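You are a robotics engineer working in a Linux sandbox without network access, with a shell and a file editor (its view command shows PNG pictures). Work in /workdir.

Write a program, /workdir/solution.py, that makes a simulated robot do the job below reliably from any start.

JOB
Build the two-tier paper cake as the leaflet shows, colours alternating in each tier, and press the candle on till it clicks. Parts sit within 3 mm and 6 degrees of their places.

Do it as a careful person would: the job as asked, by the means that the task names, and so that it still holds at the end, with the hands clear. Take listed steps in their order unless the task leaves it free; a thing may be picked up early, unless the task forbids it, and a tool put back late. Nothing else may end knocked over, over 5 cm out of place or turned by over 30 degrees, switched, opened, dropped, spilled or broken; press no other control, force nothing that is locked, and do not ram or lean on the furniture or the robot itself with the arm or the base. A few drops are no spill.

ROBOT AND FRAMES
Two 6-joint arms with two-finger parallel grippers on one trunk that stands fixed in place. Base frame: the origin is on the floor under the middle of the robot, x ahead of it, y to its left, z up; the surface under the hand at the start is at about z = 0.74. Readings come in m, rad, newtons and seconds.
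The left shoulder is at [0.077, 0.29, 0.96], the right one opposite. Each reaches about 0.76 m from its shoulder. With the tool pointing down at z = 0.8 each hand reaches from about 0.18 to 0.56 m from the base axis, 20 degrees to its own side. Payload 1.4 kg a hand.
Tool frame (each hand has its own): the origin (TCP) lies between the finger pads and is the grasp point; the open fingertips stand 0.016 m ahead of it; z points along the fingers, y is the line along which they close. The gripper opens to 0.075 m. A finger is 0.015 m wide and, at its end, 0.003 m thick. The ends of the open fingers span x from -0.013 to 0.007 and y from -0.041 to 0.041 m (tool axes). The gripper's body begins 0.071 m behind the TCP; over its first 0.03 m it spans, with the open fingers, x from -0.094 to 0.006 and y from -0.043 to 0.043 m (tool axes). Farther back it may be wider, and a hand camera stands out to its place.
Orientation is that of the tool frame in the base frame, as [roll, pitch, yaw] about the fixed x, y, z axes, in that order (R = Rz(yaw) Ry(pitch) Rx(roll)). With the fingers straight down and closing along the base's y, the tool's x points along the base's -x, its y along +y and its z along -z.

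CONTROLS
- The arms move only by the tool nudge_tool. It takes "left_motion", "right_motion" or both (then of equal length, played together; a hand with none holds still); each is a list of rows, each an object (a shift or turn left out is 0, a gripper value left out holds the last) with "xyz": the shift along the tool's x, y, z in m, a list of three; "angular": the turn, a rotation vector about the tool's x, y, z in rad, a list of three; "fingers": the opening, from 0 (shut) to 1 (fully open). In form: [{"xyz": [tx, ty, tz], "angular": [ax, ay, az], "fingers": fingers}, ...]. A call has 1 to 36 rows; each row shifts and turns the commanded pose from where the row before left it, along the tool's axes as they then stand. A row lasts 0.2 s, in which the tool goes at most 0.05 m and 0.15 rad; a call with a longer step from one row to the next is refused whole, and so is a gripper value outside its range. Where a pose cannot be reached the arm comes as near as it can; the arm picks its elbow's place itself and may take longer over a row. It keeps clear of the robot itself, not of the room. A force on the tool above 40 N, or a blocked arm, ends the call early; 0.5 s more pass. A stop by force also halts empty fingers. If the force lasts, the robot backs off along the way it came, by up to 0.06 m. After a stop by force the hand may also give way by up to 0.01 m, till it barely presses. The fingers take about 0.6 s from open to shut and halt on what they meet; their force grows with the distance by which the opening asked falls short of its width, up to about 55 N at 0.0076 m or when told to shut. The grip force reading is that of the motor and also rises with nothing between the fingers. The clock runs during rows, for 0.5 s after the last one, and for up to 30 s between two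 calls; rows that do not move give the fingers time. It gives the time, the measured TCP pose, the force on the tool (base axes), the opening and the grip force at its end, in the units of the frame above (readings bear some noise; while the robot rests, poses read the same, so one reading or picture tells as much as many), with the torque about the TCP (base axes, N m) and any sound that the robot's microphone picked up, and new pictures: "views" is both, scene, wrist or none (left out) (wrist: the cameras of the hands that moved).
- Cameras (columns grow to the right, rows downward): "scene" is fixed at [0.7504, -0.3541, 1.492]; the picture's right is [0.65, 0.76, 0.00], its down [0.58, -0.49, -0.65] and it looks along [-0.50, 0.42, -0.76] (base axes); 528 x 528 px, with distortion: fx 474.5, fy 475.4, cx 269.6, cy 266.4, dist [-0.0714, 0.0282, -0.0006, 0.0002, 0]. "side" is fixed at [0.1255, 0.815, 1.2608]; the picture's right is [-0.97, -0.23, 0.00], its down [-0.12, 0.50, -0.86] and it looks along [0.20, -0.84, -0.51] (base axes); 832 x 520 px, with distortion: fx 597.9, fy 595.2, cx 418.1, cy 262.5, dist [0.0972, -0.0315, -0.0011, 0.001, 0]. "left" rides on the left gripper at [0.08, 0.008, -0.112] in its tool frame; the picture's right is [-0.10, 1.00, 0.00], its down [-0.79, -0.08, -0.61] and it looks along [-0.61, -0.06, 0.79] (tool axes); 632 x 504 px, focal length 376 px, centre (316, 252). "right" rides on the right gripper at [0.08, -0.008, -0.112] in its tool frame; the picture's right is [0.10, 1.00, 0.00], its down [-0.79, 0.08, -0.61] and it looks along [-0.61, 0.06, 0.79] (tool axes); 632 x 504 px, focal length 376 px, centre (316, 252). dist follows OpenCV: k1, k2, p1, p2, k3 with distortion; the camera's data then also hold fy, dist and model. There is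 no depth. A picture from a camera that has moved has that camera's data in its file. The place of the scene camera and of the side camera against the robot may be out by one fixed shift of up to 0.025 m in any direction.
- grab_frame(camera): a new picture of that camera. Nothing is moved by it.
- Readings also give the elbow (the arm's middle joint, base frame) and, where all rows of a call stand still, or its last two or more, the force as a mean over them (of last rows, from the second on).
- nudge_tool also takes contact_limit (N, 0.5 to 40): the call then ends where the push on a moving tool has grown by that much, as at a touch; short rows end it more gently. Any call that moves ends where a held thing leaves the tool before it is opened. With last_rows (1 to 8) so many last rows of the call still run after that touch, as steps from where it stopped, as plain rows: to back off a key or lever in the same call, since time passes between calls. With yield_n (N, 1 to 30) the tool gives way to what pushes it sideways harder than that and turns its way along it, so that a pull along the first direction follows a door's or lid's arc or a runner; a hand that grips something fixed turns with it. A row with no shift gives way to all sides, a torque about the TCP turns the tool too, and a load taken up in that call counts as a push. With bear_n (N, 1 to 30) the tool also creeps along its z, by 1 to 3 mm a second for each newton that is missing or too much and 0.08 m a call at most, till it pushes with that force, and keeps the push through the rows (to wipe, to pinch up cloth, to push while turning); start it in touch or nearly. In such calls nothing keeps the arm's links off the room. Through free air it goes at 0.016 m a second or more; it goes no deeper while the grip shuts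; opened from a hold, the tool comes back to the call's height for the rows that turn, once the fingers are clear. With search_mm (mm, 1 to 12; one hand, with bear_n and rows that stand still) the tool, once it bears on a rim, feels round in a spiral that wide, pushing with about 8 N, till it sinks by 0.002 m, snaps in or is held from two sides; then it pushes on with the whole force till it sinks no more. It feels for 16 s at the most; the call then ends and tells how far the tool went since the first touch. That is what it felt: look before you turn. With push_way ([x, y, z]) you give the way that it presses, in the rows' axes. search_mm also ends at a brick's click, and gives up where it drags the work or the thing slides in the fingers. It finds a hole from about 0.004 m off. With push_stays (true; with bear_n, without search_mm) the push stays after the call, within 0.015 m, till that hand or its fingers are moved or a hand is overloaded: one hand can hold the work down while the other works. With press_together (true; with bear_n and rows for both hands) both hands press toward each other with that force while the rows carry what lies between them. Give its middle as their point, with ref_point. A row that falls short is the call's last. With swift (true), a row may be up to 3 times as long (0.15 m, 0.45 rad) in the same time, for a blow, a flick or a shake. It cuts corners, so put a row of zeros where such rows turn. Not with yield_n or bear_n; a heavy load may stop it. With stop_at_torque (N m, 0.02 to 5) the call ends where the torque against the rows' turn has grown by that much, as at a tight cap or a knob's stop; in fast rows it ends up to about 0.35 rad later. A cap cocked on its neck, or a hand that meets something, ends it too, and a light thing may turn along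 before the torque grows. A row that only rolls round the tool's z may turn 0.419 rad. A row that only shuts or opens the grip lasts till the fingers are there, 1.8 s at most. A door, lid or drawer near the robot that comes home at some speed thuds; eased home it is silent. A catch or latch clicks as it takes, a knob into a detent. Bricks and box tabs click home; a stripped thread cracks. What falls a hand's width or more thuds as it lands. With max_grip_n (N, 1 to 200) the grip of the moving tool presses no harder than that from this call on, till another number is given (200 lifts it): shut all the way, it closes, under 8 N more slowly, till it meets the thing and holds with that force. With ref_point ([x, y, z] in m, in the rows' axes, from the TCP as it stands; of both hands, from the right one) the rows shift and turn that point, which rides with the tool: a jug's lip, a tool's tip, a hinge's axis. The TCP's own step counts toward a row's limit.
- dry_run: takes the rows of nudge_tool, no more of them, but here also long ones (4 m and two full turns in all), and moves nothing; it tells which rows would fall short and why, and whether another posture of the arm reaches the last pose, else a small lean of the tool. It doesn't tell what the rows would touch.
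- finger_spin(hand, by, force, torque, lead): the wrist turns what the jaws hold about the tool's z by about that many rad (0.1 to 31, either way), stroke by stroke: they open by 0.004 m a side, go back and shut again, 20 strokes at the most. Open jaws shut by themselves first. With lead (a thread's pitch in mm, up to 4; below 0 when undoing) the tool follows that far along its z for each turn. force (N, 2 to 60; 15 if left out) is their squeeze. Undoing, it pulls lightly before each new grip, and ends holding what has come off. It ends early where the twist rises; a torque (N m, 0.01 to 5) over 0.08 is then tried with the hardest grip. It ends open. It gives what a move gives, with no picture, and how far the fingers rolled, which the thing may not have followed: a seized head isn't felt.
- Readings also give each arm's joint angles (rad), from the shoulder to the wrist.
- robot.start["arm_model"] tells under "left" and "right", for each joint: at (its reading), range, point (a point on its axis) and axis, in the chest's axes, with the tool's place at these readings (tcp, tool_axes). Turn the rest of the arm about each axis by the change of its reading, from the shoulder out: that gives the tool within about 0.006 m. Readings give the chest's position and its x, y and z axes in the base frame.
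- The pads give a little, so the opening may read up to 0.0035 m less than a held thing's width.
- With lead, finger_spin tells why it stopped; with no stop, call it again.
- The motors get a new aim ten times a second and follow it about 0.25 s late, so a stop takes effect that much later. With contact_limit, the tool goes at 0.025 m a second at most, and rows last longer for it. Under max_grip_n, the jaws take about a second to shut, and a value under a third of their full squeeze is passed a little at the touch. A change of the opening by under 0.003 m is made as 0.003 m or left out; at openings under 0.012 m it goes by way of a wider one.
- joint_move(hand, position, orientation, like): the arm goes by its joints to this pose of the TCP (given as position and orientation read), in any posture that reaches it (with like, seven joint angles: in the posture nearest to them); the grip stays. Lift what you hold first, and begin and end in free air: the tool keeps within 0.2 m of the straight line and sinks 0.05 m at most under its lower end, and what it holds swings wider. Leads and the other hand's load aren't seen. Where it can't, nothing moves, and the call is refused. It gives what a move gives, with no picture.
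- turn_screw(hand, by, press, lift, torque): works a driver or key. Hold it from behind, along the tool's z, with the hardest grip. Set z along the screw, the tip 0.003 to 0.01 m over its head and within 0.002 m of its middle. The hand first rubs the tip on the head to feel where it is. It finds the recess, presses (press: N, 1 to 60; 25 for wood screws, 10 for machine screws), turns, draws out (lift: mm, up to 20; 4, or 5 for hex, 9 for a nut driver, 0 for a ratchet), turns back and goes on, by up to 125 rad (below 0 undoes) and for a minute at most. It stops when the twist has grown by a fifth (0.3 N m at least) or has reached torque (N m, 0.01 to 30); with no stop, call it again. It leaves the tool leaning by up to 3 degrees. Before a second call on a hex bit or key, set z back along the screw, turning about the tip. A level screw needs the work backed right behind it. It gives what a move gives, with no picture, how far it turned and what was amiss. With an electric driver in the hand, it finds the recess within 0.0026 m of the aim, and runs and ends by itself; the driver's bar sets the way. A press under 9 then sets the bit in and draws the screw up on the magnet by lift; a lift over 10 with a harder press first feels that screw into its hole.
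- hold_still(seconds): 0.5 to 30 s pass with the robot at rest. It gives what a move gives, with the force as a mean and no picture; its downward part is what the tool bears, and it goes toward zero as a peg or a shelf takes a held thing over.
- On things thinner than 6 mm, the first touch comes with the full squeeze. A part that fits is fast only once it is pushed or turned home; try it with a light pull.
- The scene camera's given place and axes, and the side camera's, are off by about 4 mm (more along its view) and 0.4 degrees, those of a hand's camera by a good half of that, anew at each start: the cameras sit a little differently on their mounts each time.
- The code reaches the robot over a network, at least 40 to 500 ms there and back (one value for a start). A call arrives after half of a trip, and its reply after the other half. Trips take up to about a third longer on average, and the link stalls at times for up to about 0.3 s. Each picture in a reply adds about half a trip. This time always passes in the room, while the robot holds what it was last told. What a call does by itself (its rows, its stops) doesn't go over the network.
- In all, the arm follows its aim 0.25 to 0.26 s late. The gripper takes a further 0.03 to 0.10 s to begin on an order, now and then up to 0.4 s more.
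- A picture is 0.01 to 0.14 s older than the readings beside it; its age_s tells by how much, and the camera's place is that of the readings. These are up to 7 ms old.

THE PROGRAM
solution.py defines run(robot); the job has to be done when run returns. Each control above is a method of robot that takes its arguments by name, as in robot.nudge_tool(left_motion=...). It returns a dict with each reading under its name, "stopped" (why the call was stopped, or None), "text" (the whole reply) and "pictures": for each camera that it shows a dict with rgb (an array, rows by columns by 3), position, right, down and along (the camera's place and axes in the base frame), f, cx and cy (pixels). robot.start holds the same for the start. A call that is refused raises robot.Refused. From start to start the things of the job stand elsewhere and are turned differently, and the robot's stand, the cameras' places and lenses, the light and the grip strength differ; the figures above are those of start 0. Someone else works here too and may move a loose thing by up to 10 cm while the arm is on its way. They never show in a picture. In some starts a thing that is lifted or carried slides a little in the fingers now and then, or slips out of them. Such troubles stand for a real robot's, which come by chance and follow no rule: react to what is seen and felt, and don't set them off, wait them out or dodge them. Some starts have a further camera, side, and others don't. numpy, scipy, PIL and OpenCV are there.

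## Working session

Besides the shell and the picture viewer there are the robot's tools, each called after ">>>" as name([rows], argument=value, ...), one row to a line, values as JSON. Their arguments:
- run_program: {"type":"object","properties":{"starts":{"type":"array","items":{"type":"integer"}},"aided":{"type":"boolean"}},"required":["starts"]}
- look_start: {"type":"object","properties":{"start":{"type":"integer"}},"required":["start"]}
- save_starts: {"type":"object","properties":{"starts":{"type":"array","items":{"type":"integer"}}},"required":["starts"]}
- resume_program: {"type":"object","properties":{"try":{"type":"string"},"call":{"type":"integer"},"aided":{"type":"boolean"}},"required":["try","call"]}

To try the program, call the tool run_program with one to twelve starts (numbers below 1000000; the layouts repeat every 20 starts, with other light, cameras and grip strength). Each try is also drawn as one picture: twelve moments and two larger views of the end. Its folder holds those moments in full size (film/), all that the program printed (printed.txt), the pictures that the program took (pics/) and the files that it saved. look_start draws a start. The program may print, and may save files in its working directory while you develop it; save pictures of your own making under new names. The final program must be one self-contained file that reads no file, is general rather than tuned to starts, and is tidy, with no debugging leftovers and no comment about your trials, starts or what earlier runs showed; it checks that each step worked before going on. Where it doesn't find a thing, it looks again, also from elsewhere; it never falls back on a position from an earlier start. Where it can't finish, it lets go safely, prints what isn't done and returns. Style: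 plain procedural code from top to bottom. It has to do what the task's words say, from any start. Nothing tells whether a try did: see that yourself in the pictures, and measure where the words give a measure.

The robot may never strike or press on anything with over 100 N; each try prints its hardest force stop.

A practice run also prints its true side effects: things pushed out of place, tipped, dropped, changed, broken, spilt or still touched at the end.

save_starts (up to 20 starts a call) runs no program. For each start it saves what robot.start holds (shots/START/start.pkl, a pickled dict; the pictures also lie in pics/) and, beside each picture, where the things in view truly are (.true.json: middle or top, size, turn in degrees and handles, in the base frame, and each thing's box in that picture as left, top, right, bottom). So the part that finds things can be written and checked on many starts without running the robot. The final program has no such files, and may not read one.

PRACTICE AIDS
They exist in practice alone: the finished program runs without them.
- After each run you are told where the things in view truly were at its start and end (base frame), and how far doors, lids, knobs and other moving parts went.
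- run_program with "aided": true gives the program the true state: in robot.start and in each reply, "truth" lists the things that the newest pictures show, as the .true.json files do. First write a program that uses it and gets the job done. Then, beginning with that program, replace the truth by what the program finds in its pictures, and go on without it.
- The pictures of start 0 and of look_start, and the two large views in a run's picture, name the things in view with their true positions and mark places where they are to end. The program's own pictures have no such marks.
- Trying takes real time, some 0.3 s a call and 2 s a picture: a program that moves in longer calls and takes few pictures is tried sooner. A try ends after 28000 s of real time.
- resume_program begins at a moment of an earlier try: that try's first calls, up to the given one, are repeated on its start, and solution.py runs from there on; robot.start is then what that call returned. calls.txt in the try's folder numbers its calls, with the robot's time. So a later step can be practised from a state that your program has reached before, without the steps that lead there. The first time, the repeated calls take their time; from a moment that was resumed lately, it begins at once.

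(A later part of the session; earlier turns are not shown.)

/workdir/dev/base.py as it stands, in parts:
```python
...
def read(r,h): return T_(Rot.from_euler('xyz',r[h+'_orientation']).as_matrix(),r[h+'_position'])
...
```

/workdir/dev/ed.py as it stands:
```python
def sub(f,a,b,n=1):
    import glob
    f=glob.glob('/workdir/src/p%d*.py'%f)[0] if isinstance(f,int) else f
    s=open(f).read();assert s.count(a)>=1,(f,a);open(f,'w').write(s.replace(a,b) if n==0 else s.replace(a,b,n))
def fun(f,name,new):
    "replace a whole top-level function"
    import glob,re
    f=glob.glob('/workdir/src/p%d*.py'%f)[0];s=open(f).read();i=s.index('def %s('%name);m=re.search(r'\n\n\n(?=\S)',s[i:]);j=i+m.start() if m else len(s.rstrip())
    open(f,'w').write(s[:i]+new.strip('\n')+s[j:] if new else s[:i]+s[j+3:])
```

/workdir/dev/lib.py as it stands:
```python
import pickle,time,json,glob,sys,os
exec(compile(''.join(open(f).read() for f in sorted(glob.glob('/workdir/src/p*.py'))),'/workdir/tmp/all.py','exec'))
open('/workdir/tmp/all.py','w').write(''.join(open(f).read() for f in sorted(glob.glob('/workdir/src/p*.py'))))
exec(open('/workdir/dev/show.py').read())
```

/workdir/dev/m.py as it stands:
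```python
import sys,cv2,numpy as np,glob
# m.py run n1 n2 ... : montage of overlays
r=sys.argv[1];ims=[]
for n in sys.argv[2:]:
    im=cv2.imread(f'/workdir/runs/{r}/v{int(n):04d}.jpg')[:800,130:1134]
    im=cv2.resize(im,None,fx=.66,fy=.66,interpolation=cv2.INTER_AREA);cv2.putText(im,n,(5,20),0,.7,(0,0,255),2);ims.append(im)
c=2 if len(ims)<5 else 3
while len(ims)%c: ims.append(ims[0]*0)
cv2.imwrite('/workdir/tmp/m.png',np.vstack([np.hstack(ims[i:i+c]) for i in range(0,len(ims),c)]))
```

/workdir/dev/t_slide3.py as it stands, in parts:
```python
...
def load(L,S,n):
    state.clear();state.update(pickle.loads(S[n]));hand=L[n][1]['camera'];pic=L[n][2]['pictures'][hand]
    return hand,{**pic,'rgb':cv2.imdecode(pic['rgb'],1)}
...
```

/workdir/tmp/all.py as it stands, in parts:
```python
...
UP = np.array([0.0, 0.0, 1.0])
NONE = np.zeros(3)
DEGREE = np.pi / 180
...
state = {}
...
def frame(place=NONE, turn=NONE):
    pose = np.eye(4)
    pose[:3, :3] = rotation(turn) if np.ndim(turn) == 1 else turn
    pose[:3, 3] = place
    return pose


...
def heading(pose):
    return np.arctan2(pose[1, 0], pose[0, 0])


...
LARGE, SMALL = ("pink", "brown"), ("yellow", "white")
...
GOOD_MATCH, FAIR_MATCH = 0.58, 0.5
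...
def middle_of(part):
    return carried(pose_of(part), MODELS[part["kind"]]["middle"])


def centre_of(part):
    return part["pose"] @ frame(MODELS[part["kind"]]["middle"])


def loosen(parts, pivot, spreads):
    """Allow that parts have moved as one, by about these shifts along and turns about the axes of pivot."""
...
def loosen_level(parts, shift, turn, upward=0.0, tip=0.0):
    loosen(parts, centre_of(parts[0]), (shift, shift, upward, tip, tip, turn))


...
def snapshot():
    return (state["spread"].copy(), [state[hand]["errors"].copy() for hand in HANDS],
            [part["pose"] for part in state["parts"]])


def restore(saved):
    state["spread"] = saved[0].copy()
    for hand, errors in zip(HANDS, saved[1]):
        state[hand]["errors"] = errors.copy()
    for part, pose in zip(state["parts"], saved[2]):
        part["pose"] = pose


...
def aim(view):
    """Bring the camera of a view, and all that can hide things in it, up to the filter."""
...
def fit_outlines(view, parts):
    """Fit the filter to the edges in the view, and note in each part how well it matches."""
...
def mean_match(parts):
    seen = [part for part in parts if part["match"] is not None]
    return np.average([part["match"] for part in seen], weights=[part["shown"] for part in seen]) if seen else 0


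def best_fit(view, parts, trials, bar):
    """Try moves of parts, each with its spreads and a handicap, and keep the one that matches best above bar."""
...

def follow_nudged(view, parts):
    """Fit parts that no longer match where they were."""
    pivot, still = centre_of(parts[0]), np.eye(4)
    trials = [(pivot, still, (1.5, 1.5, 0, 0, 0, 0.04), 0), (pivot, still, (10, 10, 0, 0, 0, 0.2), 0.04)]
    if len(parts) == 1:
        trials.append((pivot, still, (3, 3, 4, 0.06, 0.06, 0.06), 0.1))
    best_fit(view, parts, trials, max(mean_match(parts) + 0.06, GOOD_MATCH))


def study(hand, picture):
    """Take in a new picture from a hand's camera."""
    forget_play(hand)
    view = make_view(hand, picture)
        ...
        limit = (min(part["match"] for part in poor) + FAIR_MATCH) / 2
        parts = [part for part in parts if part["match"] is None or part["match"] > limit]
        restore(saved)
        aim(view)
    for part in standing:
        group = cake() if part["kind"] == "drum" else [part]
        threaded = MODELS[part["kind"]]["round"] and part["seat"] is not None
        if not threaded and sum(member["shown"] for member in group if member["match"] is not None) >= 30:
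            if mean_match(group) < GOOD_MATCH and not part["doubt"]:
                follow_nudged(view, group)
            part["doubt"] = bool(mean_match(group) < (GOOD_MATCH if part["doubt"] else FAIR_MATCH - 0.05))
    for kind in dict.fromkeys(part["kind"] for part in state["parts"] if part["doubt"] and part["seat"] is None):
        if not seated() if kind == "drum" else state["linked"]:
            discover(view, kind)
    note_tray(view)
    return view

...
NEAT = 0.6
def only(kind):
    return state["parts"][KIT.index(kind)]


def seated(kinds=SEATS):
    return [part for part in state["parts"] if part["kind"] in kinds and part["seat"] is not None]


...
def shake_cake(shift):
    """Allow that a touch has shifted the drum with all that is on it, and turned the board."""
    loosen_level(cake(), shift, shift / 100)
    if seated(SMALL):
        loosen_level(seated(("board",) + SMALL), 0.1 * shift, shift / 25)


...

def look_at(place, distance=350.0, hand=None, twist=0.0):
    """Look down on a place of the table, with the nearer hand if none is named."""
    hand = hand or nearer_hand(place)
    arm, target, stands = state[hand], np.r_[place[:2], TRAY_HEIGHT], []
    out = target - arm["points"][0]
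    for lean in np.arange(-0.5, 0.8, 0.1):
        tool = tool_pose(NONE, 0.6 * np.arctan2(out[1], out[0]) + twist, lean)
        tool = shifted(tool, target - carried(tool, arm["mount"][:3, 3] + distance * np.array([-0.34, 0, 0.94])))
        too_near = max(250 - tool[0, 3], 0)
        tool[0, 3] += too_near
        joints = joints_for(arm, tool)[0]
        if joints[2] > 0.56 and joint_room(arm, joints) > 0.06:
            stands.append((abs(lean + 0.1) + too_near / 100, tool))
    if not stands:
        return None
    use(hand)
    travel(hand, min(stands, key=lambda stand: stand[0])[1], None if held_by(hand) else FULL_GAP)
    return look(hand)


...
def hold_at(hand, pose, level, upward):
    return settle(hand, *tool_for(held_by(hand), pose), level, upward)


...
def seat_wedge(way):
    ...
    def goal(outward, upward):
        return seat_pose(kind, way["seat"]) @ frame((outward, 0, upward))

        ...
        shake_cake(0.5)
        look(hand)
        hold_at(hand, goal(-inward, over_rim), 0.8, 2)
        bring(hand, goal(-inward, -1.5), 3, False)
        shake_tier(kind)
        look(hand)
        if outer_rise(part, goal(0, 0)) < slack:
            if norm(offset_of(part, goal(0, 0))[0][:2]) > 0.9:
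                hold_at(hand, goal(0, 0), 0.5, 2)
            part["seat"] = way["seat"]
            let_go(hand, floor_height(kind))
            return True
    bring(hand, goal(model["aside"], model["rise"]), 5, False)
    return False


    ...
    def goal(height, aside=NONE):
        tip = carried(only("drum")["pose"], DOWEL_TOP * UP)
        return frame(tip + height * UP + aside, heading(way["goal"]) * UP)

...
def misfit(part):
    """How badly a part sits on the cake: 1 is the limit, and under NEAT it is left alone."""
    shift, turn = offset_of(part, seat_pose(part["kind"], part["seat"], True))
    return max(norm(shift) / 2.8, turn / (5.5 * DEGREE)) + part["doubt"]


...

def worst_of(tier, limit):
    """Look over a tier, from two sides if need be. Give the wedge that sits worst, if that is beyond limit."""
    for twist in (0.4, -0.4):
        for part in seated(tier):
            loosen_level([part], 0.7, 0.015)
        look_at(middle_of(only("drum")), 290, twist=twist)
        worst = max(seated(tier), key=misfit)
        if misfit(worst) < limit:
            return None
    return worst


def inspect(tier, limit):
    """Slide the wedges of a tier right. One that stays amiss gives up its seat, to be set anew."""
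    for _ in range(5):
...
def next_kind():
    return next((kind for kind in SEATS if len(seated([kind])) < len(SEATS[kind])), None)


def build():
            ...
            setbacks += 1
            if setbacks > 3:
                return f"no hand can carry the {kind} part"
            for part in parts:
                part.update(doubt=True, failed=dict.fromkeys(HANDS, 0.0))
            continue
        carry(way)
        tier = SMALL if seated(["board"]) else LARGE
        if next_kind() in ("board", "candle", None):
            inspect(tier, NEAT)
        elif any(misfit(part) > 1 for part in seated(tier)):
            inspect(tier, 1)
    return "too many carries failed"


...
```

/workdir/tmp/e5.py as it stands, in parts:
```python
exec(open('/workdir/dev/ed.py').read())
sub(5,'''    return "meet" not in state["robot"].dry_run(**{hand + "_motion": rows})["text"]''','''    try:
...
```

View /workdir/runs/029_start179/film.png

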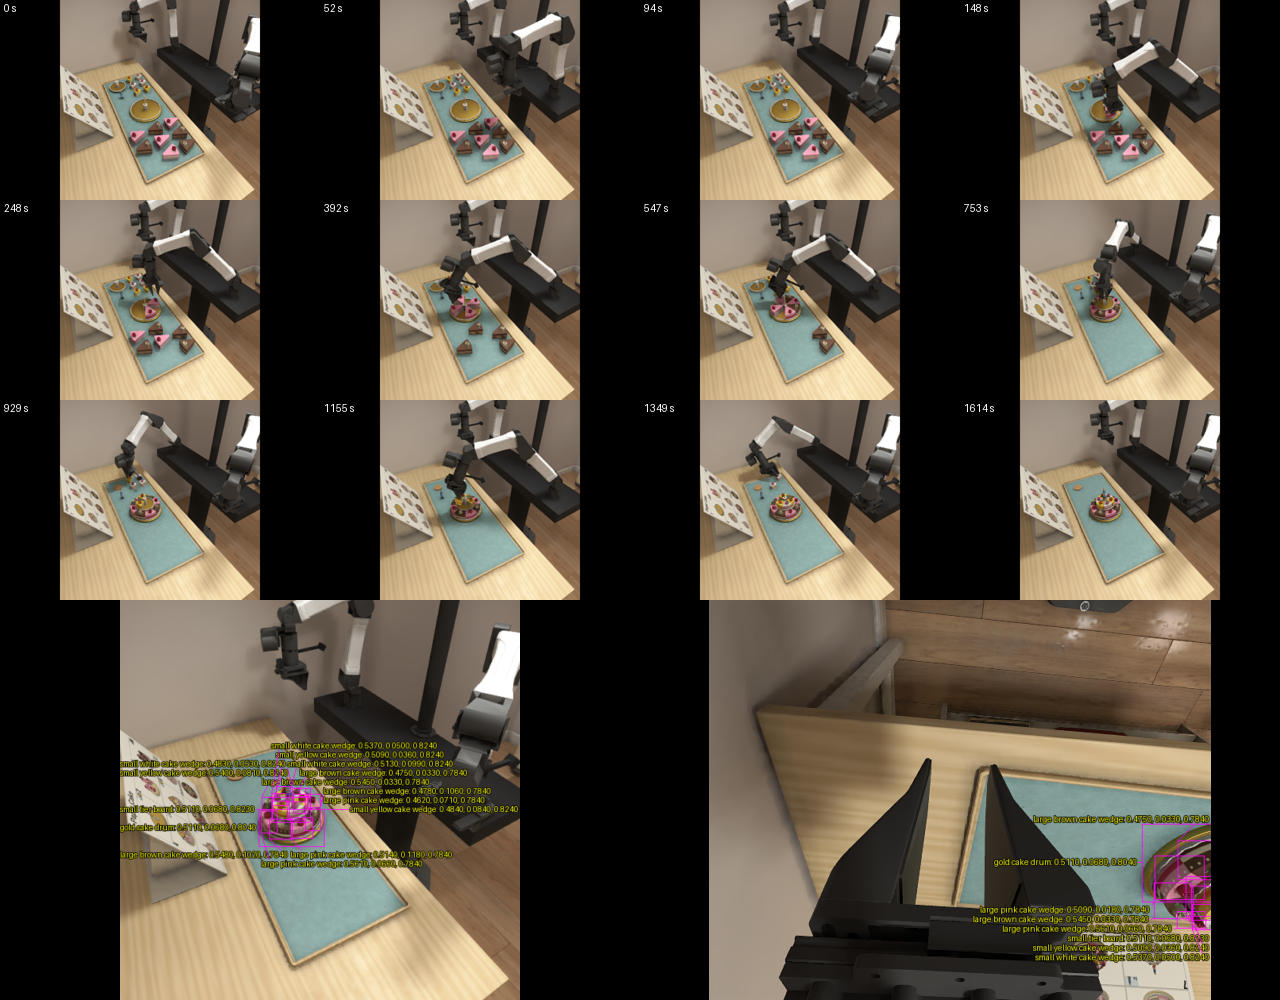

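```bash
cd /workdir; grep -v " dry " runs/029_start179/trace.txt | grep -E "PLAN|PICK|SEATED|INSPECT|TRIM|TURN|UNSEATED|!!|RISE" | sed 's/ [0-9]*:[0-9]\.[0-9]\/[01]\.[0-9]//g' | cut -c1-150 | sed -n '24,200p'
```

```text
 262  514.3 SEATED misfits [3]
 262  514.3 INSPECT
 266  523.7 SEATED misfits [3]
 266  523.7 TRIM 3 left [-0.07  3.59 -0.06] 0.01
 288  561.7 SEATED misfits []
 290  566.6 SEATED misfits []
 290  566.6 PLAN left brown#6 seat 45 lean -26 spin 270 cost 1.77 cpu 0.7
 302  592.0 PICK True gap 19.0 13.3
 317  622.0 RISE brown 0.6 [ 0.5 -1.6  0.5]
 324  633.9 SEATED misfits []
 324  633.9 PLAN left brown#8 seat 315 lean -33 spin 30 cost 2.40 cpu 0.3
 334  654.4 PICK True gap 19.0 14.5
 348  681.8 RISE brown 1.0 [0.1 0.8 0.8]
 351  687.2 SEATED misfits []
 351  687.2 INSPECT
 353  691.4 SEATED misfits []
 353  691.4 PLAN right board#9 seat 0 lean -33 spin 0 cost 2.46 cpu 0.4
 367  721.9 PICK True gap 20.4 13.1
 386  758.7 SEATED misfits []
 386  758.7 PLAN left yellow#10 seat 30 lean -26 spin 330 cost 1.48 cpu 1.7
 402  796.5 PICK True gap 18.6 12.9
 413  817.4 RISE yellow -0.4 [-0.3 -0.6 -0.4]
 416  822.6 SEATED misfits []
 416  822.6 PLAN left yellow#11 seat 270 lean -33 spin 0 cost 2.42 cpu 1.2
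 431  852.2 PICK True gap 18.8 13.0
 448  884.6 RISE yellow -0.5 [-0.   2.8 -0.6]
 458  901.6 SEATED 11:1.7/2.2 misfits []
 458  901.6 PLAN right yellow#12 seat 150 lean -33 spin 270 cost 2.68 cpu 0.5
 470  931.7 PICK True gap 18.8 11.2
 487  966.6 RISE yellow -0.2 [-0.6  1.7 -0. ]
 497  983.8 SEATED 11:1.6/2.0 misfits [10, 11]
 497  983.8 INSPECT
 504 1003.1 SEATED 11:0.8/4.0 misfits []
 504 1003.1 UNSEATED
 512 1022.5 PLAN left yellow#10 seat None lean -33 spin 0 cost 5.31 cpu 9.4
 525 1058.0 PICK False gap 35.1 0.1
 528 1062.7 SEATED 11:1.3/6.5 misfits [2, 11]
 528 1062.7 INSPECT
 530 1069.2 SEATED 11:0.4/3.9 misfits [2]
 534 1080.0 PLAN left yellow#10 seat None lean -18 spin 15 cost 4.86 cpu 10.0
 543 1110.6 PICK True gap 18.5 13.4
 551 1127.5 SEATED 11:1.1/5.1 misfits [2]
 551 1127.5 PLAN left yellow#10 seat 30 lean -26 spin 330 cost 2.10 cpu 0.7
 560 1146.0 PICK True gap 18.9 8.2
 572 1167.3 RISE yellow -0.5 [ 1.2 -0.1 -0.6]
 582 1184.6 SEATED 11:0.8/5.6 12:0.5/2.2 misfits [2, 11]
 582 1184.6 INSPECT
 586 1192.8 SEATED 11:0.8/5.9 12:0.4/2.1 misfits [2, 11]
 586 1192.8 TRIM 11 left [-0.83  0.02 -0.13] 0.1
 611 1235.2 SEATED 12:0.5/2.5 misfits [2]
 613 1240.9 SEATED 11:0.9/2.0 12:0.5/2.6 misfits [2]
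 613 1240.9 PLAN left white#14 seat 90 lean -33 spin 330 cost 2.84 cpu 1.5
 629 1272.2 PICK True gap 19.0 6.9
 648 1308.8 RISE white 2.0 [-1.2 -3.   2.2]
 658 1325.7 SEATED 11:1.1/4.1 misfits [2]
 658 1325.7 PLAN right white#13 seat 210 lean 26 spin 315 cost 3.10 cpu 1.2
 671 1357.6 PICK True gap 18.6 13.5
 690 1396.5 RISE white -0.5 [-0.6  0.2 -0.5]
 693 1401.8 SEATED misfits [2]
 693 1401.8 PLAN right white#15 seat 330 lean -33 spin 90 cost 2.97 cpu 0.5
 705 1427.2 PICK True gap 18.8 10.9
 716 1448.5 RISE white 0.0 [-0.6  0.5 -0. ]
 719 1454.0 SEATED misfits []
 719 1454.0 INSPECT
 724 1468.4 SEATED misfits []
 724 1468.4 TURN 7.5
 742 1503.5 TURNED 0.3
 742 1503.5 INSPECT
 744 1508.2 SEATED misfits []
 744 1508.2 PLAN right candle#16 seat 0 lean -33 spin 15 cost 2.71 cpu 0.5
 759 1542.8 PICK True gap 14.1 11.9
 782 1582.3 !! nudge_tool None ['heard: snap']
 787 1592.1 SEATED misfits [8]
 787 1592.1 INSPECT
 792 1605.9 SEATED misfits [8]
```

```bash
cd /workdir; grep -v " dry " runs/029_start179/trace.txt | awk '$1>=470 && $1<=530' | cut -c1-170; python3 dev/m.py 029_start179 $(grep " look " runs/029_start179/trace.txt | awk '$1>=482 && $1<=504 {print $1}' | tail -6)
```

```text
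 470  931.7 glide z817 [ 1.2 -0.3  0.  -0.1  0.4 -0.2] F [2.3, 1.5, -0.8] gap 18.8
 470  931.7 PICK True gap 18.8 11.2
 472  942.8 travel right [472.  91. 912.] [-1.8 -3.  -2.  -0.2  0.6 -0.4] q [ 0.73  0.86  0.93  0.78  1.41 -0.22]
 473  942.8 look right 2:0.62 5:0.68 9:0.75 10:0.21? 11:0.51 held [ 24.2 -36.2  46. ] [-108.9 -107.9   32.5]
 474  946.1 glide z890 [-0.7 -1.  -0.6 -0.1  0.1  0.1] F [-1.9, -1.5, -1.7] gap 18.8
 475  946.1 look right 2:0.74 5:0.68 9:0.75 10:0.19? 11:0.53 held [ 24.2 -36.2  46. ] [-108.9 -107.9   32.5]
 475  946.1 settle True 0 [-1.2 -0.6 -0.4 -0.2 -0.   0.4]
 476  949.5 glide z870 [-0.4 -1.2 -2.  -0.4  0.3  0. ] F [1.1, 1.3, 0.2] gap 18.8
 477  951.7 glide z863 [-0.8 -1.3  0.3 -0.1  0.1  0. ] F [-1.9, -2.2, -1.1] gap 18.8
 478  951.7 look right 0:0.77 2:0.66 4:0.71 5:0.66 8:0.42 9:0.68 10:0.29? 11:0.37? held [ 24.2 -36.2  46. ] [-108.9 -107.9   32.5]
 485  964.2 settle False 7 [-0.5 -0.6  1.7 -0.1 -0.   0.2]
 486  966.6 glide z851 [-1.  -1.6  1.5  0.  -0.3  0. ] F [-1.5, -1.4, -0.9] gap 18.8
 487  966.6 look right 0:0.76 2:0.58 4:0.76 5:0.64 8:0.43 9:0.66 10:0.33? 11:0.40? held [ 24.2 -36.2  46. ] [-108.9 -107.9   32.5]
 487  966.6 RISE yellow -0.2 [-0.6  1.7 -0. ]
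 494  979.0 settle False 7 [ 0.3 -0.3  2.1  0.  -0.   0.2]
 496  983.8 glide z900 [ 1.1  0.4  4.2  0.3 -0.3 -0.2] F [1.4, 2.4, 1.1] gap 31.6
 497  983.8 look right 1:0.68 2:0.60 5:0.67 9:0.72 10:0.27? 11:0.64? 12:0.63 
 497  983.8 SEATED 1:0.4/0.5 2:0.8/0.7 3:0.8/0.2 4:1.0/1.0 5:1.3/0.2 6:0.4/0.7 7:1.2/0.7 8:1.1/0.6 9:0.3/0.0 10:1.7/1.6 11:1.6/2.0 12:1.0/0.4 misfits [10, 11]
 497  983.8 INSPECT
 499  991.5 travel right [ 250. -360.  960.] [-0.7 -0.1  0.8 -0.1 -0.   0.4] q [-0.26 -0.13  2.02  1.25  1.55 -0.28]
 501  998.3 travel left [461.  57. 899.] [ 0.9  0.7  0.2 -0.1  0.3 -0.3] q [0.54 0.83 0.95 1.19 1.7  0.63]
 502  998.3 look left 0:0.78 1:0.79 2:0.52 3:0.69 4:0.81 5:0.72 7:0.70 8:0.56 9:0.75 10:0.39? 11:0.55? 12:0.70 16:0.75 
 503 1003.1 travel left [479.  87. 903.] [ 1.5 -0.1  0.4 -0.1 -0.2  0.3] q [ 0.49  1.01  0.61  1.41  1.57 -0.19]
 504 1003.1 look left 0:0.82 1:0.79 2:0.49 3:0.66 4:0.71 5:0.70 6:0.74 7:0.72 8:0.68 9:0.79 10:0.25? 11:0.71 12:0.79 13:0.80 14:0.79 16:0.76 
 504 1003.1 SEATED 1:0.4/0.5 2:0.7/0.7 3:0.7/0.2 4:1.0/1.0 5:1.3/0.3 6:0.4/0.8 7:1.3/0.7 8:1.1/0.6 9:0.4/0.0 11:0.8/4.0 12:0.9/1.4 misfits []
 504 1003.1 UNSEATED
 505 1007.8 travel left [457.  97. 950.] [ 2.  -1.1  1.4  0.  -0.4 -0.3] q [0.48 0.72 0.94 1.26 1.63 0.21]
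 506 1007.8 look left 0:0.80 1:0.83 2:0.41? 3:0.74 4:0.77 5:0.71 6:0.64 7:0.72 8:0.68 9:0.66 11:0.71 12:0.82 15:0.78 16:0.73 
 507 1012.5 travel left [370.  87. 962.] [ 0.9 -1.1  0.7 -0.4 -0.2 -0. ] q [0.58 0.6  1.1  1.42 1.58 0.24]
 508 1012.5 look left 0:0.75 2:0.30? 3:0.68 4:0.79 5:0.66 7:0.65 8:0.69 9:0.59 11:0.53 12:0.68 13:0.80 14:0.80 16:0.73 
 509 1018.1 travel left [312. 264. 965.] [ 0.2 -0.9 -1.5  0.3 -0.7  0. ] q [0.14 0.19 1.7  1.33 1.59 0.07]
 510 1018.1 look left 0:0.83 1:0.84 7:0.74 
 511 1022.5 travel left [430. 265. 962.] [ 1.3 -0.8  1.6  0.  -0.5 -0.3] q [0.1  0.59 1.13 1.41 1.6  0.04]
 512 1022.5 look left 0:0.84 1:0.83 3:0.73 4:0.80 5:0.80 7:0.76 8:0.42 9:0.75 10:0.70 11:0.75 12:0.76 16:0.74 
 512 1022.5 PLAN left yellow#10 seat None lean -33 spin 0 cost 5.31 cpu 9.4
 513 1038.8 travel left [534.  69. 885.] [ 0.9  0.1  0.3  0.1  0.3 -0.5] q [0.47 0.88 0.95 0.92 1.75 0.55]
 514 1038.8 look left 1:0.62 2:0.44? 3:0.64 6:0.49 8:0.73 9:0.73 10:0.46 11:0.76 12:0.79 16:0.77 
 515 1042.3 glide z854 [ 0.9  1.1  0.   0.3 -0.   0.1] F [0.1, -0.1, 0.5] gap 35.1
 516 1042.3 look left 1:0.64 6:0.57 8:0.65 9:0.72 10:0.55 11:0.69 12:0.25 16:0.77 
 517 1045.3 glide z840 [ 8.9  3.7  2.  -0.1 -1.4  0.6] F [0.7, -0.7, 0.2] gap 35.1
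 518 1045.3 look left 1:0.63 6:0.67 9:0.75 10:0.16 11:0.68 12:0.25 16:0.78 
 525 1058.0 settle False 7 [ 6.   0.7  4.7 -0.1 -1.2  0.2]
 525 1058.0 PICK False gap 35.1 0.1
 527 1062.7 glide z894 [ 1.7 -0.9  1.9 -0.1 -0.6  0. ] F [-0.3, -0.3, -1.0] gap 35.1
 528 1062.7 look left 1:0.81 2:0.34? 6:0.68 8:0.71 9:0.77 11:0.75 16:0.77 
 528 1062.7 SEATED 1:0.6/0.4 2:0.8/0.9 3:0.7/0.4 4:1.0/0.9 5:1.4/0.4 6:1.4/1.0 7:1.2/0.7 8:1.6/0.2 9:0.4/0.0 11:1.3/6.5 12:2.0/1.8 misfits [2, 11]
 528 1062.7 INSPECT
 529 1069.2 travel left [460.  57. 899.] [-0.1 -2.1  0.4 -0.2 -0.2 -0.1] q [0.55 0.81 0.99 1.16 1.7  0.65]
 530 1069.2 look left 0:0.82 1:0.79 2:0.25? 3:0.68 4:0.79 5:0.74 6:0.31 7:0.69 8:0.58 9:0.66 11:0.60 12:0.69 16:0.74 
 530 1069.2 SEATED 1:0.6/0.5 2:0.7/0.8 3:0.7/0.3 4:1.0/1.0 5:1.3/0.4 6:1.3/0.9 7:1.3/0.8 8:1.3/0.3 9:0.4/0.0 11:0.4/3.9 12:0.9/1.2 misfits [2]
```

View /workdir/tmp/m.png

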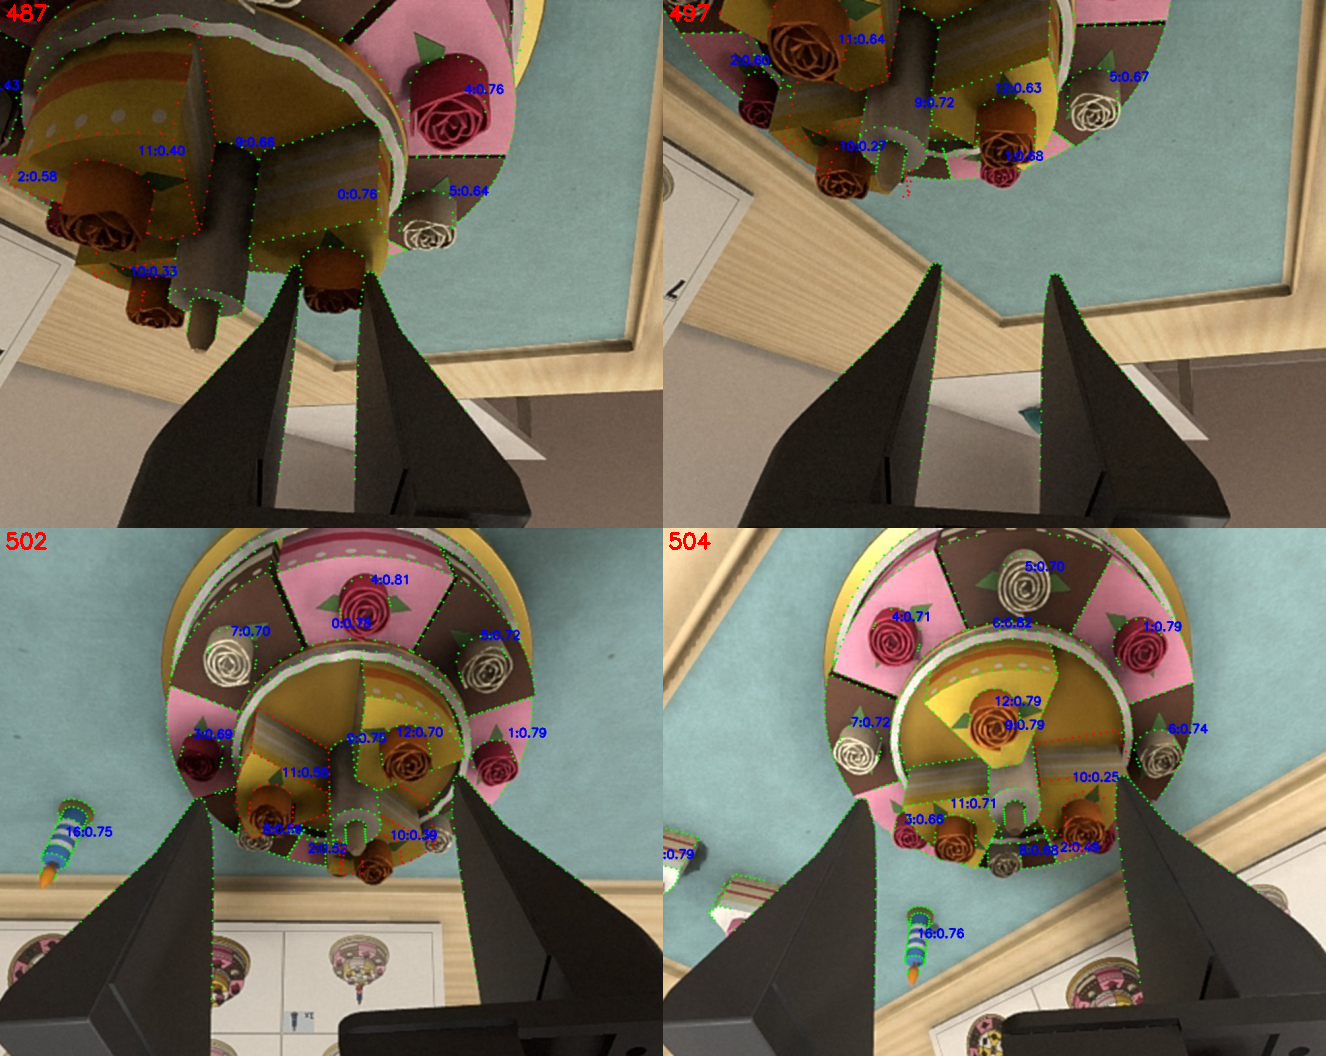

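```bash
cd /workdir; cat > dev/t_ring.py <<'E'
exec(open('/workdir/dev/lib.py').read())
# t_ring.py run a b [chain]: board yaw and small wedges' ring angles, truth and estimate (re-studied)
r=sys.argv[1];L=pickle.load(open(f'/workdir/runs/{r}/log.pkl','rb'));S=pickle.load(open(f'/workdir/runs/{r}/states.pkl','rb'))
for n in [n for n in S if isinstance(n,int) and int(sys.argv[2])<=n<=int(sys.argv[3])]:
    state.clear();state.update(pickle.loads(S[n]));rep=L[n][2];hand=L[n][1]['camera'];pic=rep['pictures'][hand]
    t=time.time();study(hand,{**pic,'rgb':cv2.imdecode(pic['rgb'],1)});t=time.time()-t
    T=rep['truth'];B=[t['yaw'] for t in T if 'board' in t['name']]
    print(n,'board',B,'true',[round(t['yaw']) for t in T if t['name'].startswith('small') and 'wedge' in t['name'] and t['centre'][2]>.8],'est',[(round(heading(p['pose'])/DEGREE),p['match'] and round(float(p['match']),2),'?'*p['doubt']) for p in seated(SMALL)],'%.1fs'%t)
E
OMP_NUM_THREADS=1 python3 dev/t_ring.py 029_start179 410 504
```

```text
411 board [-47.0] true [28] est [] 0.2s
413 board [-47.0] true [28] est [] 0.1s
416 board [-47.0] true [28] est [(29, 0.67, '')] 0.1s
418 board [-47.0] true [28] est [(29, None, '')] 0.2s
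420 board [-47.0] true [28] est [(29, None, '')] 0.1s
422 board [-47.0] true [28] est [(29, None, '')] 0.2s
430 board [-47.0] true [28] est [(29, None, '')] 0.1s
433 board [-47.0] true [28, -92] est [(29, None, '')] 0.1s
435 board [-47.0] true [28, -93] est [(29, None, '')] 0.1s
440 board [-48.0] true [28, -93] est [(28, 0.64, '')] 0.2s
448 board [-52.0] true [24, -93] est [(25, 0.59, '')] 0.2s
458 board [-59.0] true [17, -96] est [(25, None, ''), (-96, 0.59, '')] 0.2s
463 board [-59.0] true [17, -96] est [(25, None, ''), (-96, None, '')] 0.1s
465 board [-59.0] true [17, -96] est [(25, None, ''), (-96, None, '')] 0.1s
467 board [-59.0] true [17, -96] est [(25, None, ''), (-96, None, '')] 0.1s
469 board [-59.0] true [17, -96] est [(25, None, ''), (-96, None, '')] 0.1s
473 board [-59.0] true [17, -96, 145] est [(26, 0.21, '?'), (-94, 0.51, '')] 0.3s
475 board [-59.0] true [17, -96, 147] est [(26, 0.19, '?'), (-94, 0.53, '')] 0.3s
478 board [-59.0] true [17, -96, 147] est [(26, 0.29, '?'), (-95, 0.37, '?')] 0.4s
487 board [-59.0] true [17, -96, 147] est [(26, 0.33, '?'), (-95, 0.4, '?')] 0.3s
497 board [-59.0] true [17, -96, 147] est [(26, 0.27, '?'), (-95, 0.64, '?'), (147, 0.63, '')] 0.2s
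502 board [-59.0] true [17, -96, 147] est [(26, 0.39, '?'), (-95, 0.55, '?'), (147, 0.7, '')] 0.3s
504 board [-59.0] true [17, -96, 147] est [(26, 0.25, '?'), (-95, 0.71, ''), (147, 0.79, '')] 0.4s
```

```bash
cd /workdir; cat > dev/t_spin.py <<'E'
import pickle,sys,re,glob,numpy as np
# board turn per small wedge: up to over-rim look, to touchdown look, to release look; offset at touchdown
for d in sum((sorted(glob.glob('/workdir/runs/%s*'%a)) for a in sys.argv[1:]),[]):
    tr=open(d+'/trace.txt').read();L=pickle.load(open(d+'/log.pkl','rb'))
    B={n:[t['yaw'] for t in r.get('truth',[]) if 'board' in t['name']] for n,(nm,_,r) in enumerate(L) if nm=='grab_frame'};ns=[n for n in B if B[n]];o=[]
    for n,k,off in re.findall(r'(\d+) +\S+ RISE (yellow|white) \S+ \[(.*)\]',tr):
        if int(n) not in ns: continue
        i=ns.index(int(n));y=[B[m][0] for m in ns[i-2:i+2]];dy=(np.diff(y)+180)%360-180
        o.append('%s%+.1f(%s)'%(k[0],float(off.split()[1]),','.join('%d'%a for a in dy)))
    print(d[-8:],*o)
E
python3 dev/t_spin.py 028 029
```

```text
start141 y-0.0(0,0,0) y-1.7(0,0,0) y+0.7(0,0,0) w+0.3(0,0,0) w+0.0(0,0,0) w-1.3(0,0,0)
start142 y+0.4(0,0,0) y+1.6(0,0,0) y-0.1(0,0,0) w+1.3(0,0,0) w-0.4(0,0,0) w+0.8(-1,0,0)
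start143 y-1.7(0,0,0) y-0.2(0,0,0) y+1.1(-1,0,0) w+0.5(0,0,0) w+0.5(0,0,0) w-0.3(0,0,0)
start146 y-0.4(0,1,0) y+0.7(0,-1,0) y-0.4(0,0,0) w-0.1(1,0,0) w+2.1(0,0,0) w+0.7(-2,-1,0)
start147 y+1.7(0,0,-2) y+0.4(0,-1,0) y+0.9(0,0,1) w+0.5(0,-2,0) w-1.2(0,1,0) w-0.4(0,0,0)
start148 y+0.5(0,0,0) y+0.7(0,0,0)
start149 y+0.6(0,0,0) y+0.8(0,0,0) y-0.5(0,1,0) w+0.1(0,0,0) w+0.7(1,-1,0) w-0.5(0,0,0)
start150 y-0.2(0,-1,0) y+0.7(1,0,0) y-0.2(0,0,0) w-0.1(0,0,0) w-0.0(0,0,0) w-0.7(0,0,0)
start153 y-1.1(0,0,0) y-0.5(1,0,0) y+1.6(0,1,1) w-1.0(0,0,0) w-0.4(0,0,0) w-0.4(0,0,0)
start154 y-0.8(0,0,0) y+0.5(-1,0,0) y+0.3(0,-1,0) w+0.1(0,0,0) w-0.7(0,0,0) w-0.1(0,-1,0) w+1.4(0,0,0)
start148 y-0.3(1,0,0) y+0.9(0,0,0) y+0.7(0,-1,1) w+1.0(0,0,0) w-0.1(0,0,0) w-0.6(0,0,0)
start160 y-1.2(0,0,1) y+1.2(0,1,0) y+2.1(0,-1,-1) w-0.3(0,-1,0) w-0.3(0,0,0) w+0.1(0,0,0)
start164 y+0.7(0,0,0) y-0.8(0,0,0) y-1.3(0,0,0) w+0.8(0,0,0) w-1.3(0,0,0) w+0.4(0,-1,0)
start168 y+0.7(0,0,0) y+0.4(0,0,0) y+0.5(0,0,0) w-0.1(0,0,0) w+1.1(0,0,-1) w-0.4(0,0,0)
start171 y+0.3(0,0,0) y+0.7(0,0,0) y+0.2(0,0,0) w+0.7(0,0,0) w-0.6(0,0,0) w-0.4(0,0,1)
start173 y-0.8(0,0,0) y-0.6(0,-1,0) y-0.3(1,1,0) w+0.5(0,0,0) w-0.1(0,0,0) w+0.2(0,0,0)
start174 y-0.6(0,0,0) y-0.2(-1,-1,0) y-0.1(0,-1,-1) w+0.6(0,0,0) w+0.9(0,0,-1) w+0.9(0,0,-1)
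start179 y-0.6(0,0,0) y+2.8(-1,-4,-7) y+1.7(0,0,0) y-0.1(0,0,0) w-3.0(0,-1,0) w+0.2(0,0,0) w+0.5(0,0,0)
```

```bash
cd /workdir; grep -v " dry " runs/029_start179/trace.txt | awk '$1>=431 && $1<=458' | cut -c1-150; python3 dev/m.py 029_start179 435 440 448 458
```

```text
 431  852.2 glide z815 [ 1.3 -1.4 -0.9  0.1 -0.   0.1] F [-2.4, 1.5, -0.6] gap 18.8
 431  852.2 PICK True gap 18.8 13.0
 432  859.7 travel left [509.  31. 911.] [ 1.9 -0.1 -0.9  0.5 -0.2  0.5] q [ 0.46  0.97  0.69  1.22  1.07 -1.09]
 433  859.7 look left 3:0.70 7:0.67 8:0.70 9:0.79 14:0.75 16:0.75 held [54.  -0.3 25.1] [  -0.8 -147.1    0.7]
 434  863.0 glide z889 [ 1.3 -0.1 -0.2  0.1 -0.6  0.1] F [-3.0, 1.3, -1.1] gap 18.8
 435  863.0 look left 3:0.65 4:0.67 7:0.67 8:0.62 9:0.80 12:0.67 14:0.77 16:0.76 held [54.  -0.3 25.1] [  -0.8 -147.1    0.7]
 437  867.2 settle True 2 [-1.3 -0.4  1.4 -0.1  0.  -0.1]
 438  869.4 glide z869 [ 1.6 -0.4 -1.2 -0.3 -0.4  0.2] F [-4.2, 2.3, -1.1] gap 18.8
 439  871.6 glide z862 [ 2.5 -0.1  1.8 -0.2 -0.6  0.1] F [3.3, -1.3, 0.4] gap 18.8
 440  871.6 look left 2:0.57 4:0.62 7:0.63 8:0.61 9:0.78 10:0.64 12:0.64 14:0.79 15:0.69 16:0.76 held [54.  -0.3 25.1] [  -0.8 -147.1    0.7]
 446  882.3 settle True 6 [-0.5 -0.5 -1.2 -0.   0.1 -0. ]
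 447  884.6 glide z850 [ 1.  -0.4  0.6 -0.1  0.   0. ] F [-1.0, -0.2, -0.3] gap 18.8
 448  884.6 look left 2:0.61 4:0.61 7:0.62 8:0.49 9:0.75 10:0.59 12:0.67 15:0.77 16:0.75 held [54.  -0.3 25.1] [  -0.8 -147.1    0.7]
 448  884.6 RISE yellow -0.5 [-0.   2.8 -0.6]
 455  896.9 settle False 7 [ 2.9 -1.3  2.2 -0.2 -0.5 -0. ]
 457  901.6 glide z898 [ 2.6 -2.   0.8 -0.2 -0.5 -0. ] F [-0.1, -1.0, -0.5] gap 31.6
 458  901.6 look left 4:0.66 7:0.65 8:0.56 9:0.75 11:0.59 12:0.69 13:0.83 15:0.79 16:0.76 
 458  901.6 SEATED 1:0.5/0.5 2:0.8/0.7 3:0.8/0.2 4:1.0/1.0 5:1.3/0.2 6:0.4/0.7 7:1.2/0.7 8:1.2/0.6 9:0.3/0.0 10:1.7/1.5 11:1.7/2.2 misfits []
 458  901.6 PLAN right yellow#12 seat 150 lean -33 spin 270 cost 2.68 cpu 0.5
```

View /workdir/tmp/m.png

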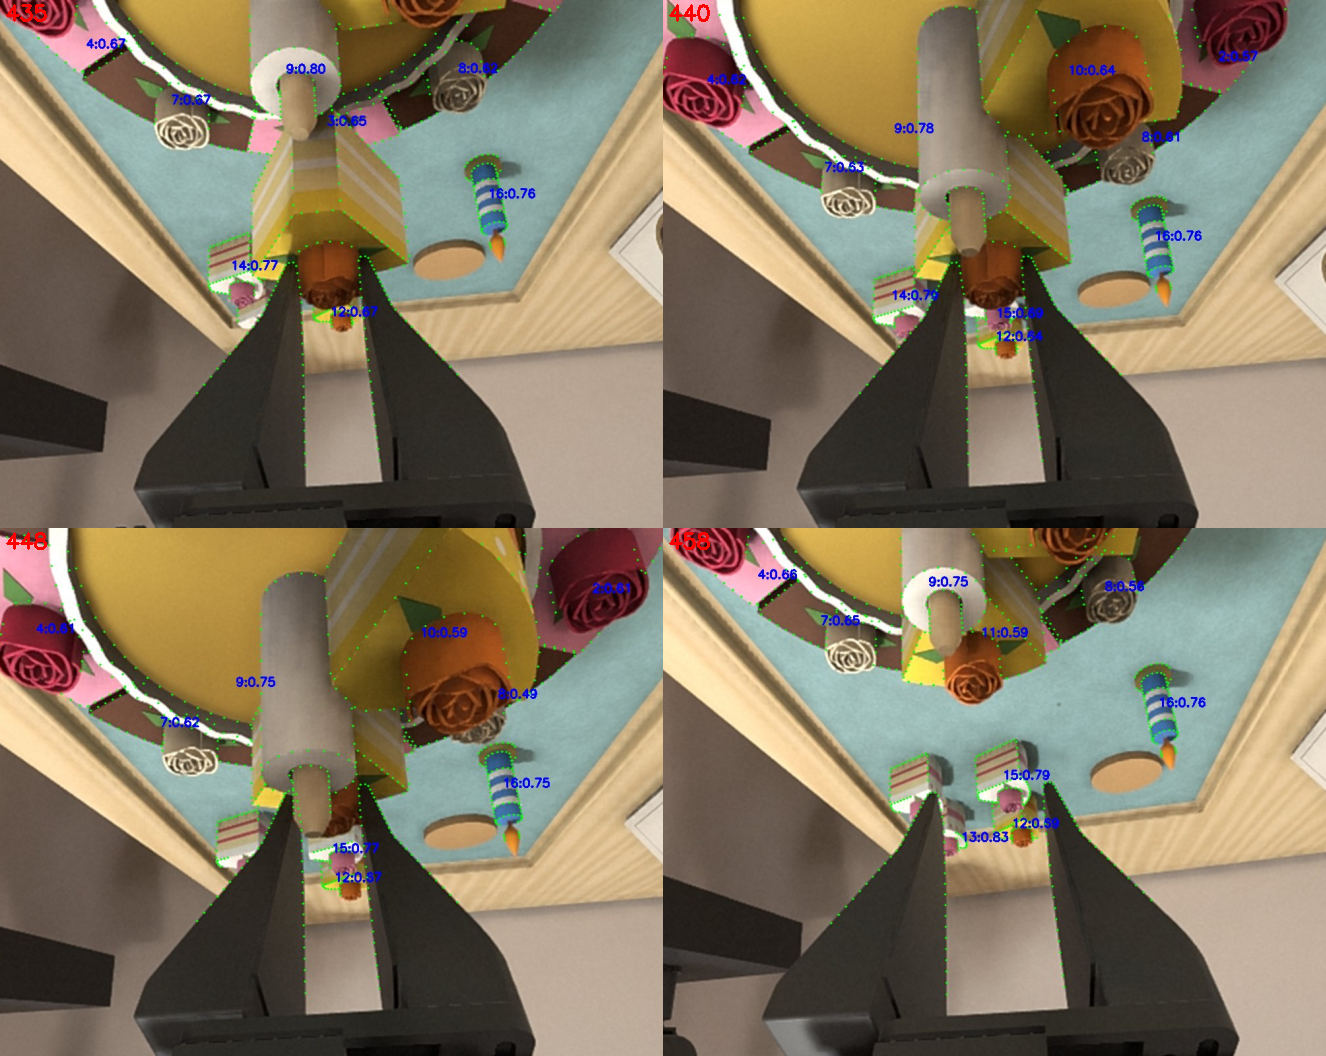

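```bash
cd /workdir; cat > tmp/e.py <<'E'
exec(open('/workdir/dev/ed.py').read())
fun(4,'follow_nudged','''
def follow_nudged(view, parts):
    """Fit parts that no longer match where they were. A seated wedge may have gone round the dowel."""
    pivot, still = centre_of(parts[0]), np.eye(4)
    trials = [(pivot, still, (1.5, 1.5, 0, 0, 0, 0.04), 0), (pivot, still, (10, 10, 0, 0, 0, 0.2), 0.04)]
    if len(parts) == 1:
        trials.append((pivot, still, (3, 3, 4, 0.06, 0.06, 0.06), 0.1))
    if parts[0]["kind"] in SMALL and parts[0]["seat"] is not None:
        trials += [(only("board")["pose"], frame(NONE, turn * UP), (0.5, 0.5, 0, 0, 0, 0.04), abs(turn) / 5)
                   for turn in (-0.3, -0.2, -0.1, 0.1, 0.2, 0.3)]
    best_fit(view, parts, trials, max(mean_match(parts) + 0.06, GOOD_MATCH))
''')
sub(4,'''            if mean_match(group) < GOOD_MATCH and not part["doubt"]:''','''            if mean_match(group) < GOOD_MATCH and (part["seat"] is not None or not part["doubt"]):''')
sub(7,'''                hold_at(hand, goal(0, 0), 0.5, 2)
            part["seat"]''','''                hold_at(hand, goal(0, 0), 0.5, 2)
                shake_cake(1.0)
            part["seat"]''')
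sub(7,'''        if next_kind() in ("board", "candle", None):
            inspect(tier, NEAT)''','''        if next_kind() != kind and kind != "board":
            inspect(tier, NEAT)''')
E
python3 tmp/e.py; OMP_NUM_THREADS=1 python3 dev/t_ring.py 029_start179 473 504
```

```text
473 board [-59.0] true [17, -96, 145] est [(26, 0.21, '?'), (-94, 0.51, '')] 0.5s
475 board [-59.0] true [17, -96, 147] est [(26, 0.19, '?'), (-94, 0.53, '')] 0.4s
478 board [-59.0] true [17, -96, 147] est [(26, 0.29, '?'), (-95, 0.37, '?')] 0.5s
487 board [-59.0] true [17, -96, 147] est [(26, 0.33, '?'), (-95, 0.4, '?')] 0.5s
497 board [-59.0] true [17, -96, 147] est [(26, 0.27, '?'), (-95, 0.64, '?'), (147, 0.63, '')] 0.2s
502 board [-59.0] true [17, -96, 147] est [(26, 0.39, '?'), (-95, 0.55, '?'), (147, 0.7, '')] 0.6s
504 board [-59.0] true [17, -96, 147] est [(19, 0.6, ''), (-95, 0.71, ''), (147, 0.79, '')] 0.6s
```

```bash
cd /workdir; cat > tmp/a.py <<'E'
exec(open('/workdir/dev/lib.py').read())
r='029_start179';L=pickle.load(open(f'/workdir/runs/{r}/log.pkl','rb'));S=pickle.load(open(f'/workdir/runs/{r}/states.pkl','rb'))
for n in (473,475,478,487,497,502,504):
    state.clear();state.update(pickle.loads(S[n]));rep=L[n][2];hand=L[n][1]['camera'];pic=rep['pictures'][hand]
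    v=study(hand,{**pic,'rgb':cv2.imdecode(pic['rgb'],1)})
    for i in (10,11):
      p=state['parts'][i];o=[];sv=snapshot()
      for turn in (-0.3,-0.2,-0.1,0,0.1,0.2,0.3):
        restore(sv);pv=only('board')['pose'];p['pose']=pv@frame(NONE,turn*UP)@inv(pv)@p['pose'];loosen([p],pv,(.5,.5,0,0,0,.04));aim(v);fit_outlines(v,[p])
        o.append('%d:%s(%d)'%(heading(p['pose'])/DEGREE,p['match'] and '%.2f'%p['match'],p['shown']))
      restore(sv);print(n,i,*o)
E
OMP_NUM_THREADS=1 python3 tmp/a.py
```

```text
473 10 10:0.33(30) 17:0.57(30) 17:0.58(30) 24:0.32(30) 31:0.20(30) 38:0.16(32) 43:0.16(29)
473 11 -111:0.13(18) -104:0.14(19) -94:0.47(24) -94:0.50(24) -93:0.49(24) -84:0.21(27) -77:0.21(29)
475 10 8:0.28(30) 17:0.61(28) 17:0.62(28) 25:0.23(28) 29:0.24(27) 36:0.13(32) 42:0.11(29)
475 11 -110:0.17(36) -104:0.21(35) -94:0.53(39) -94:0.53(39) -94:0.52(39) -84:0.26(39) -78:0.25(42)
478 10 6:0.27(34) 17:0.59(26) 18:0.58(26) 24:0.33(25) 29:0.22(24) 37:0.16(26) 43:0.10(28)
478 11 -112:0.15(45) -106:0.16(45) -95:0.39(46) -95:0.40(46) -90:0.23(45) -82:0.27(44) -79:0.23(46)
487 10 6:0.25(28) 17:0.62(25) 18:0.62(25) 22:0.43(23) 31:0.24(21) 35:0.20(23) 42:0.13(22)
487 11 -114:0.13(45) -104:0.17(44) -95:0.40(45) -95:0.40(46) -88:0.18(45) -82:0.24(45) -79:0.21(44)
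497 10 9:0.32(32) 16:0.59(28) 17:0.61(27) 25:0.30(29) 31:0.23(29) 37:0.15(29) 43:0.12(32)
497 11 -112:0.14(21) -106:0.14(22) -94:0.60(25) -94:0.65(25) -94:0.65(25) -83:0.25(28) -79:0.25(30)
502 10 9:0.26(35) 17:0.50(33) 17:0.48(33) 21:0.41(35) 34:0.24(34) 37:0.23(32) 42:0.20(33)
502 11 -110:0.27(47) -101:0.42(46) -95:0.57(47) -95:0.55(47) -89:0.41(47) -83:0.38(48) -79:0.31(45)
504 10 2:0.16(35) 9:0.23(35) 17:0.61(34) 18:0.61(33) 18:0.60(33) 29:0.26(32) 37:0.23(35)
504 11 -112:0.28(45) -104:0.32(44) -95:0.71(41) -95:0.72(41) -95:0.71(41) -84:0.28(41) -79:0.26(40)
```

```bash
cd /workdir; cat > tmp/e.py <<'E'
exec(open('/workdir/dev/ed.py').read())
fun(4,'follow_nudged','''
def follow_nudged(view, parts):
    """Fit parts that no longer match where they were. A wedge may have gone round with the board."""
    if parts[0]["kind"] in SMALL and parts[0]["seat"] is not None:
        trials = [(only("board")["pose"], frame(NONE, turn * UP), (0.5, 0.5, 0, 0, 0, 0.04), 0)
                  for turn in (-0.3, -0.2, -0.1, 0.1, 0.2, 0.3)]
        best_fit(view, parts, trials, max(mean_match(parts) + 0.08, FAIR_MATCH))
    pivot, still = centre_of(parts[0]), np.eye(4)
    trials = [(pivot, still, (1.5, 1.5, 0, 0, 0, 0.04), 0), (pivot, still, (10, 10, 0, 0, 0, 0.2), 0.04)]
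    if len(parts) == 1:
        trials.append((pivot, still, (3, 3, 4, 0.06, 0.06, 0.06), 0.1))
    best_fit(view, parts, trials, max(mean_match(parts) + 0.06, GOOD_MATCH))
''')
sub(4,'''            if mean_match(group) < GOOD_MATCH and (part["seat"] is not None or not part["doubt"]):
                follow_nudged(view, group)
            part["doubt"] = bool(mean_match(group) < (GOOD_MATCH if part["doubt"] else FAIR_MATCH - 0.05))
''','''            lost = part["doubt"] and part["seat"] is None
            if mean_match(group) < GOOD_MATCH and not lost:
                follow_nudged(view, group)
            part["doubt"] = bool(mean_match(group) < (GOOD_MATCH if lost else FAIR_MATCH - 0.05 * (not part["doubt"])))
''')
sub(7,'''def look_at(place, distance=350.0, hand=None, twist=0.0):''','''def look_at(place, distance=350.0, hand=None, twist=0.0, best_lean=-0.1):''')
sub(7,'abs(lean + 0.1) + too_near','abs(lean - best_lean) + too_near')
fun(7,'worst_of','''
def worst_of(tier, limit):
    """Look over a tier, from several sides if need be. Give the wedge that sits worst, if that is beyond limit."""
    for twist, lean in ((0.4, -0.1), (-0.4, 0.35), (0.8, 0.35), (-0.8, 0.1)):
        for part in seated(tier):
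            loosen_level([part], 0.7, 0.015)
        look_at(middle_of(only("drum")), 290, twist=twist, best_lean=lean)
        worst = max(seated(tier), key=misfit)
        if misfit(worst) < limit:
            return None
        if twist < 0 and not worst["doubt"]:
            break
    return worst
''')
E
python3 tmp/e.py; OMP_NUM_THREADS=1 python3 dev/t_ring.py 029_start179 473 504
```

```text
473 board [-59.0] true [17, -96, 145] est [(17, 0.58, ''), (-94, 0.51, '')] 0.6s
475 board [-59.0] true [17, -96, 147] est [(26, 0.19, '?'), (-94, 0.53, '')] 0.5s
478 board [-59.0] true [17, -96, 147] est [(26, 0.29, '?'), (-95, 0.37, '?')] 0.6s
487 board [-59.0] true [17, -96, 147] est [(26, 0.33, '?'), (-95, 0.4, '?')] 0.6s
497 board [-59.0] true [17, -96, 147] est [(26, 0.27, '?'), (-95, 0.64, '?'), (147, 0.63, '')] 0.2s
502 board [-59.0] true [17, -96, 147] est [(26, 0.39, '?'), (-95, 0.55, ''), (147, 0.7, '')] 0.7s
504 board [-59.0] true [17, -96, 147] est [(18, 0.62, ''), (-95, 0.71, ''), (147, 0.79, '')] 0.6s
```

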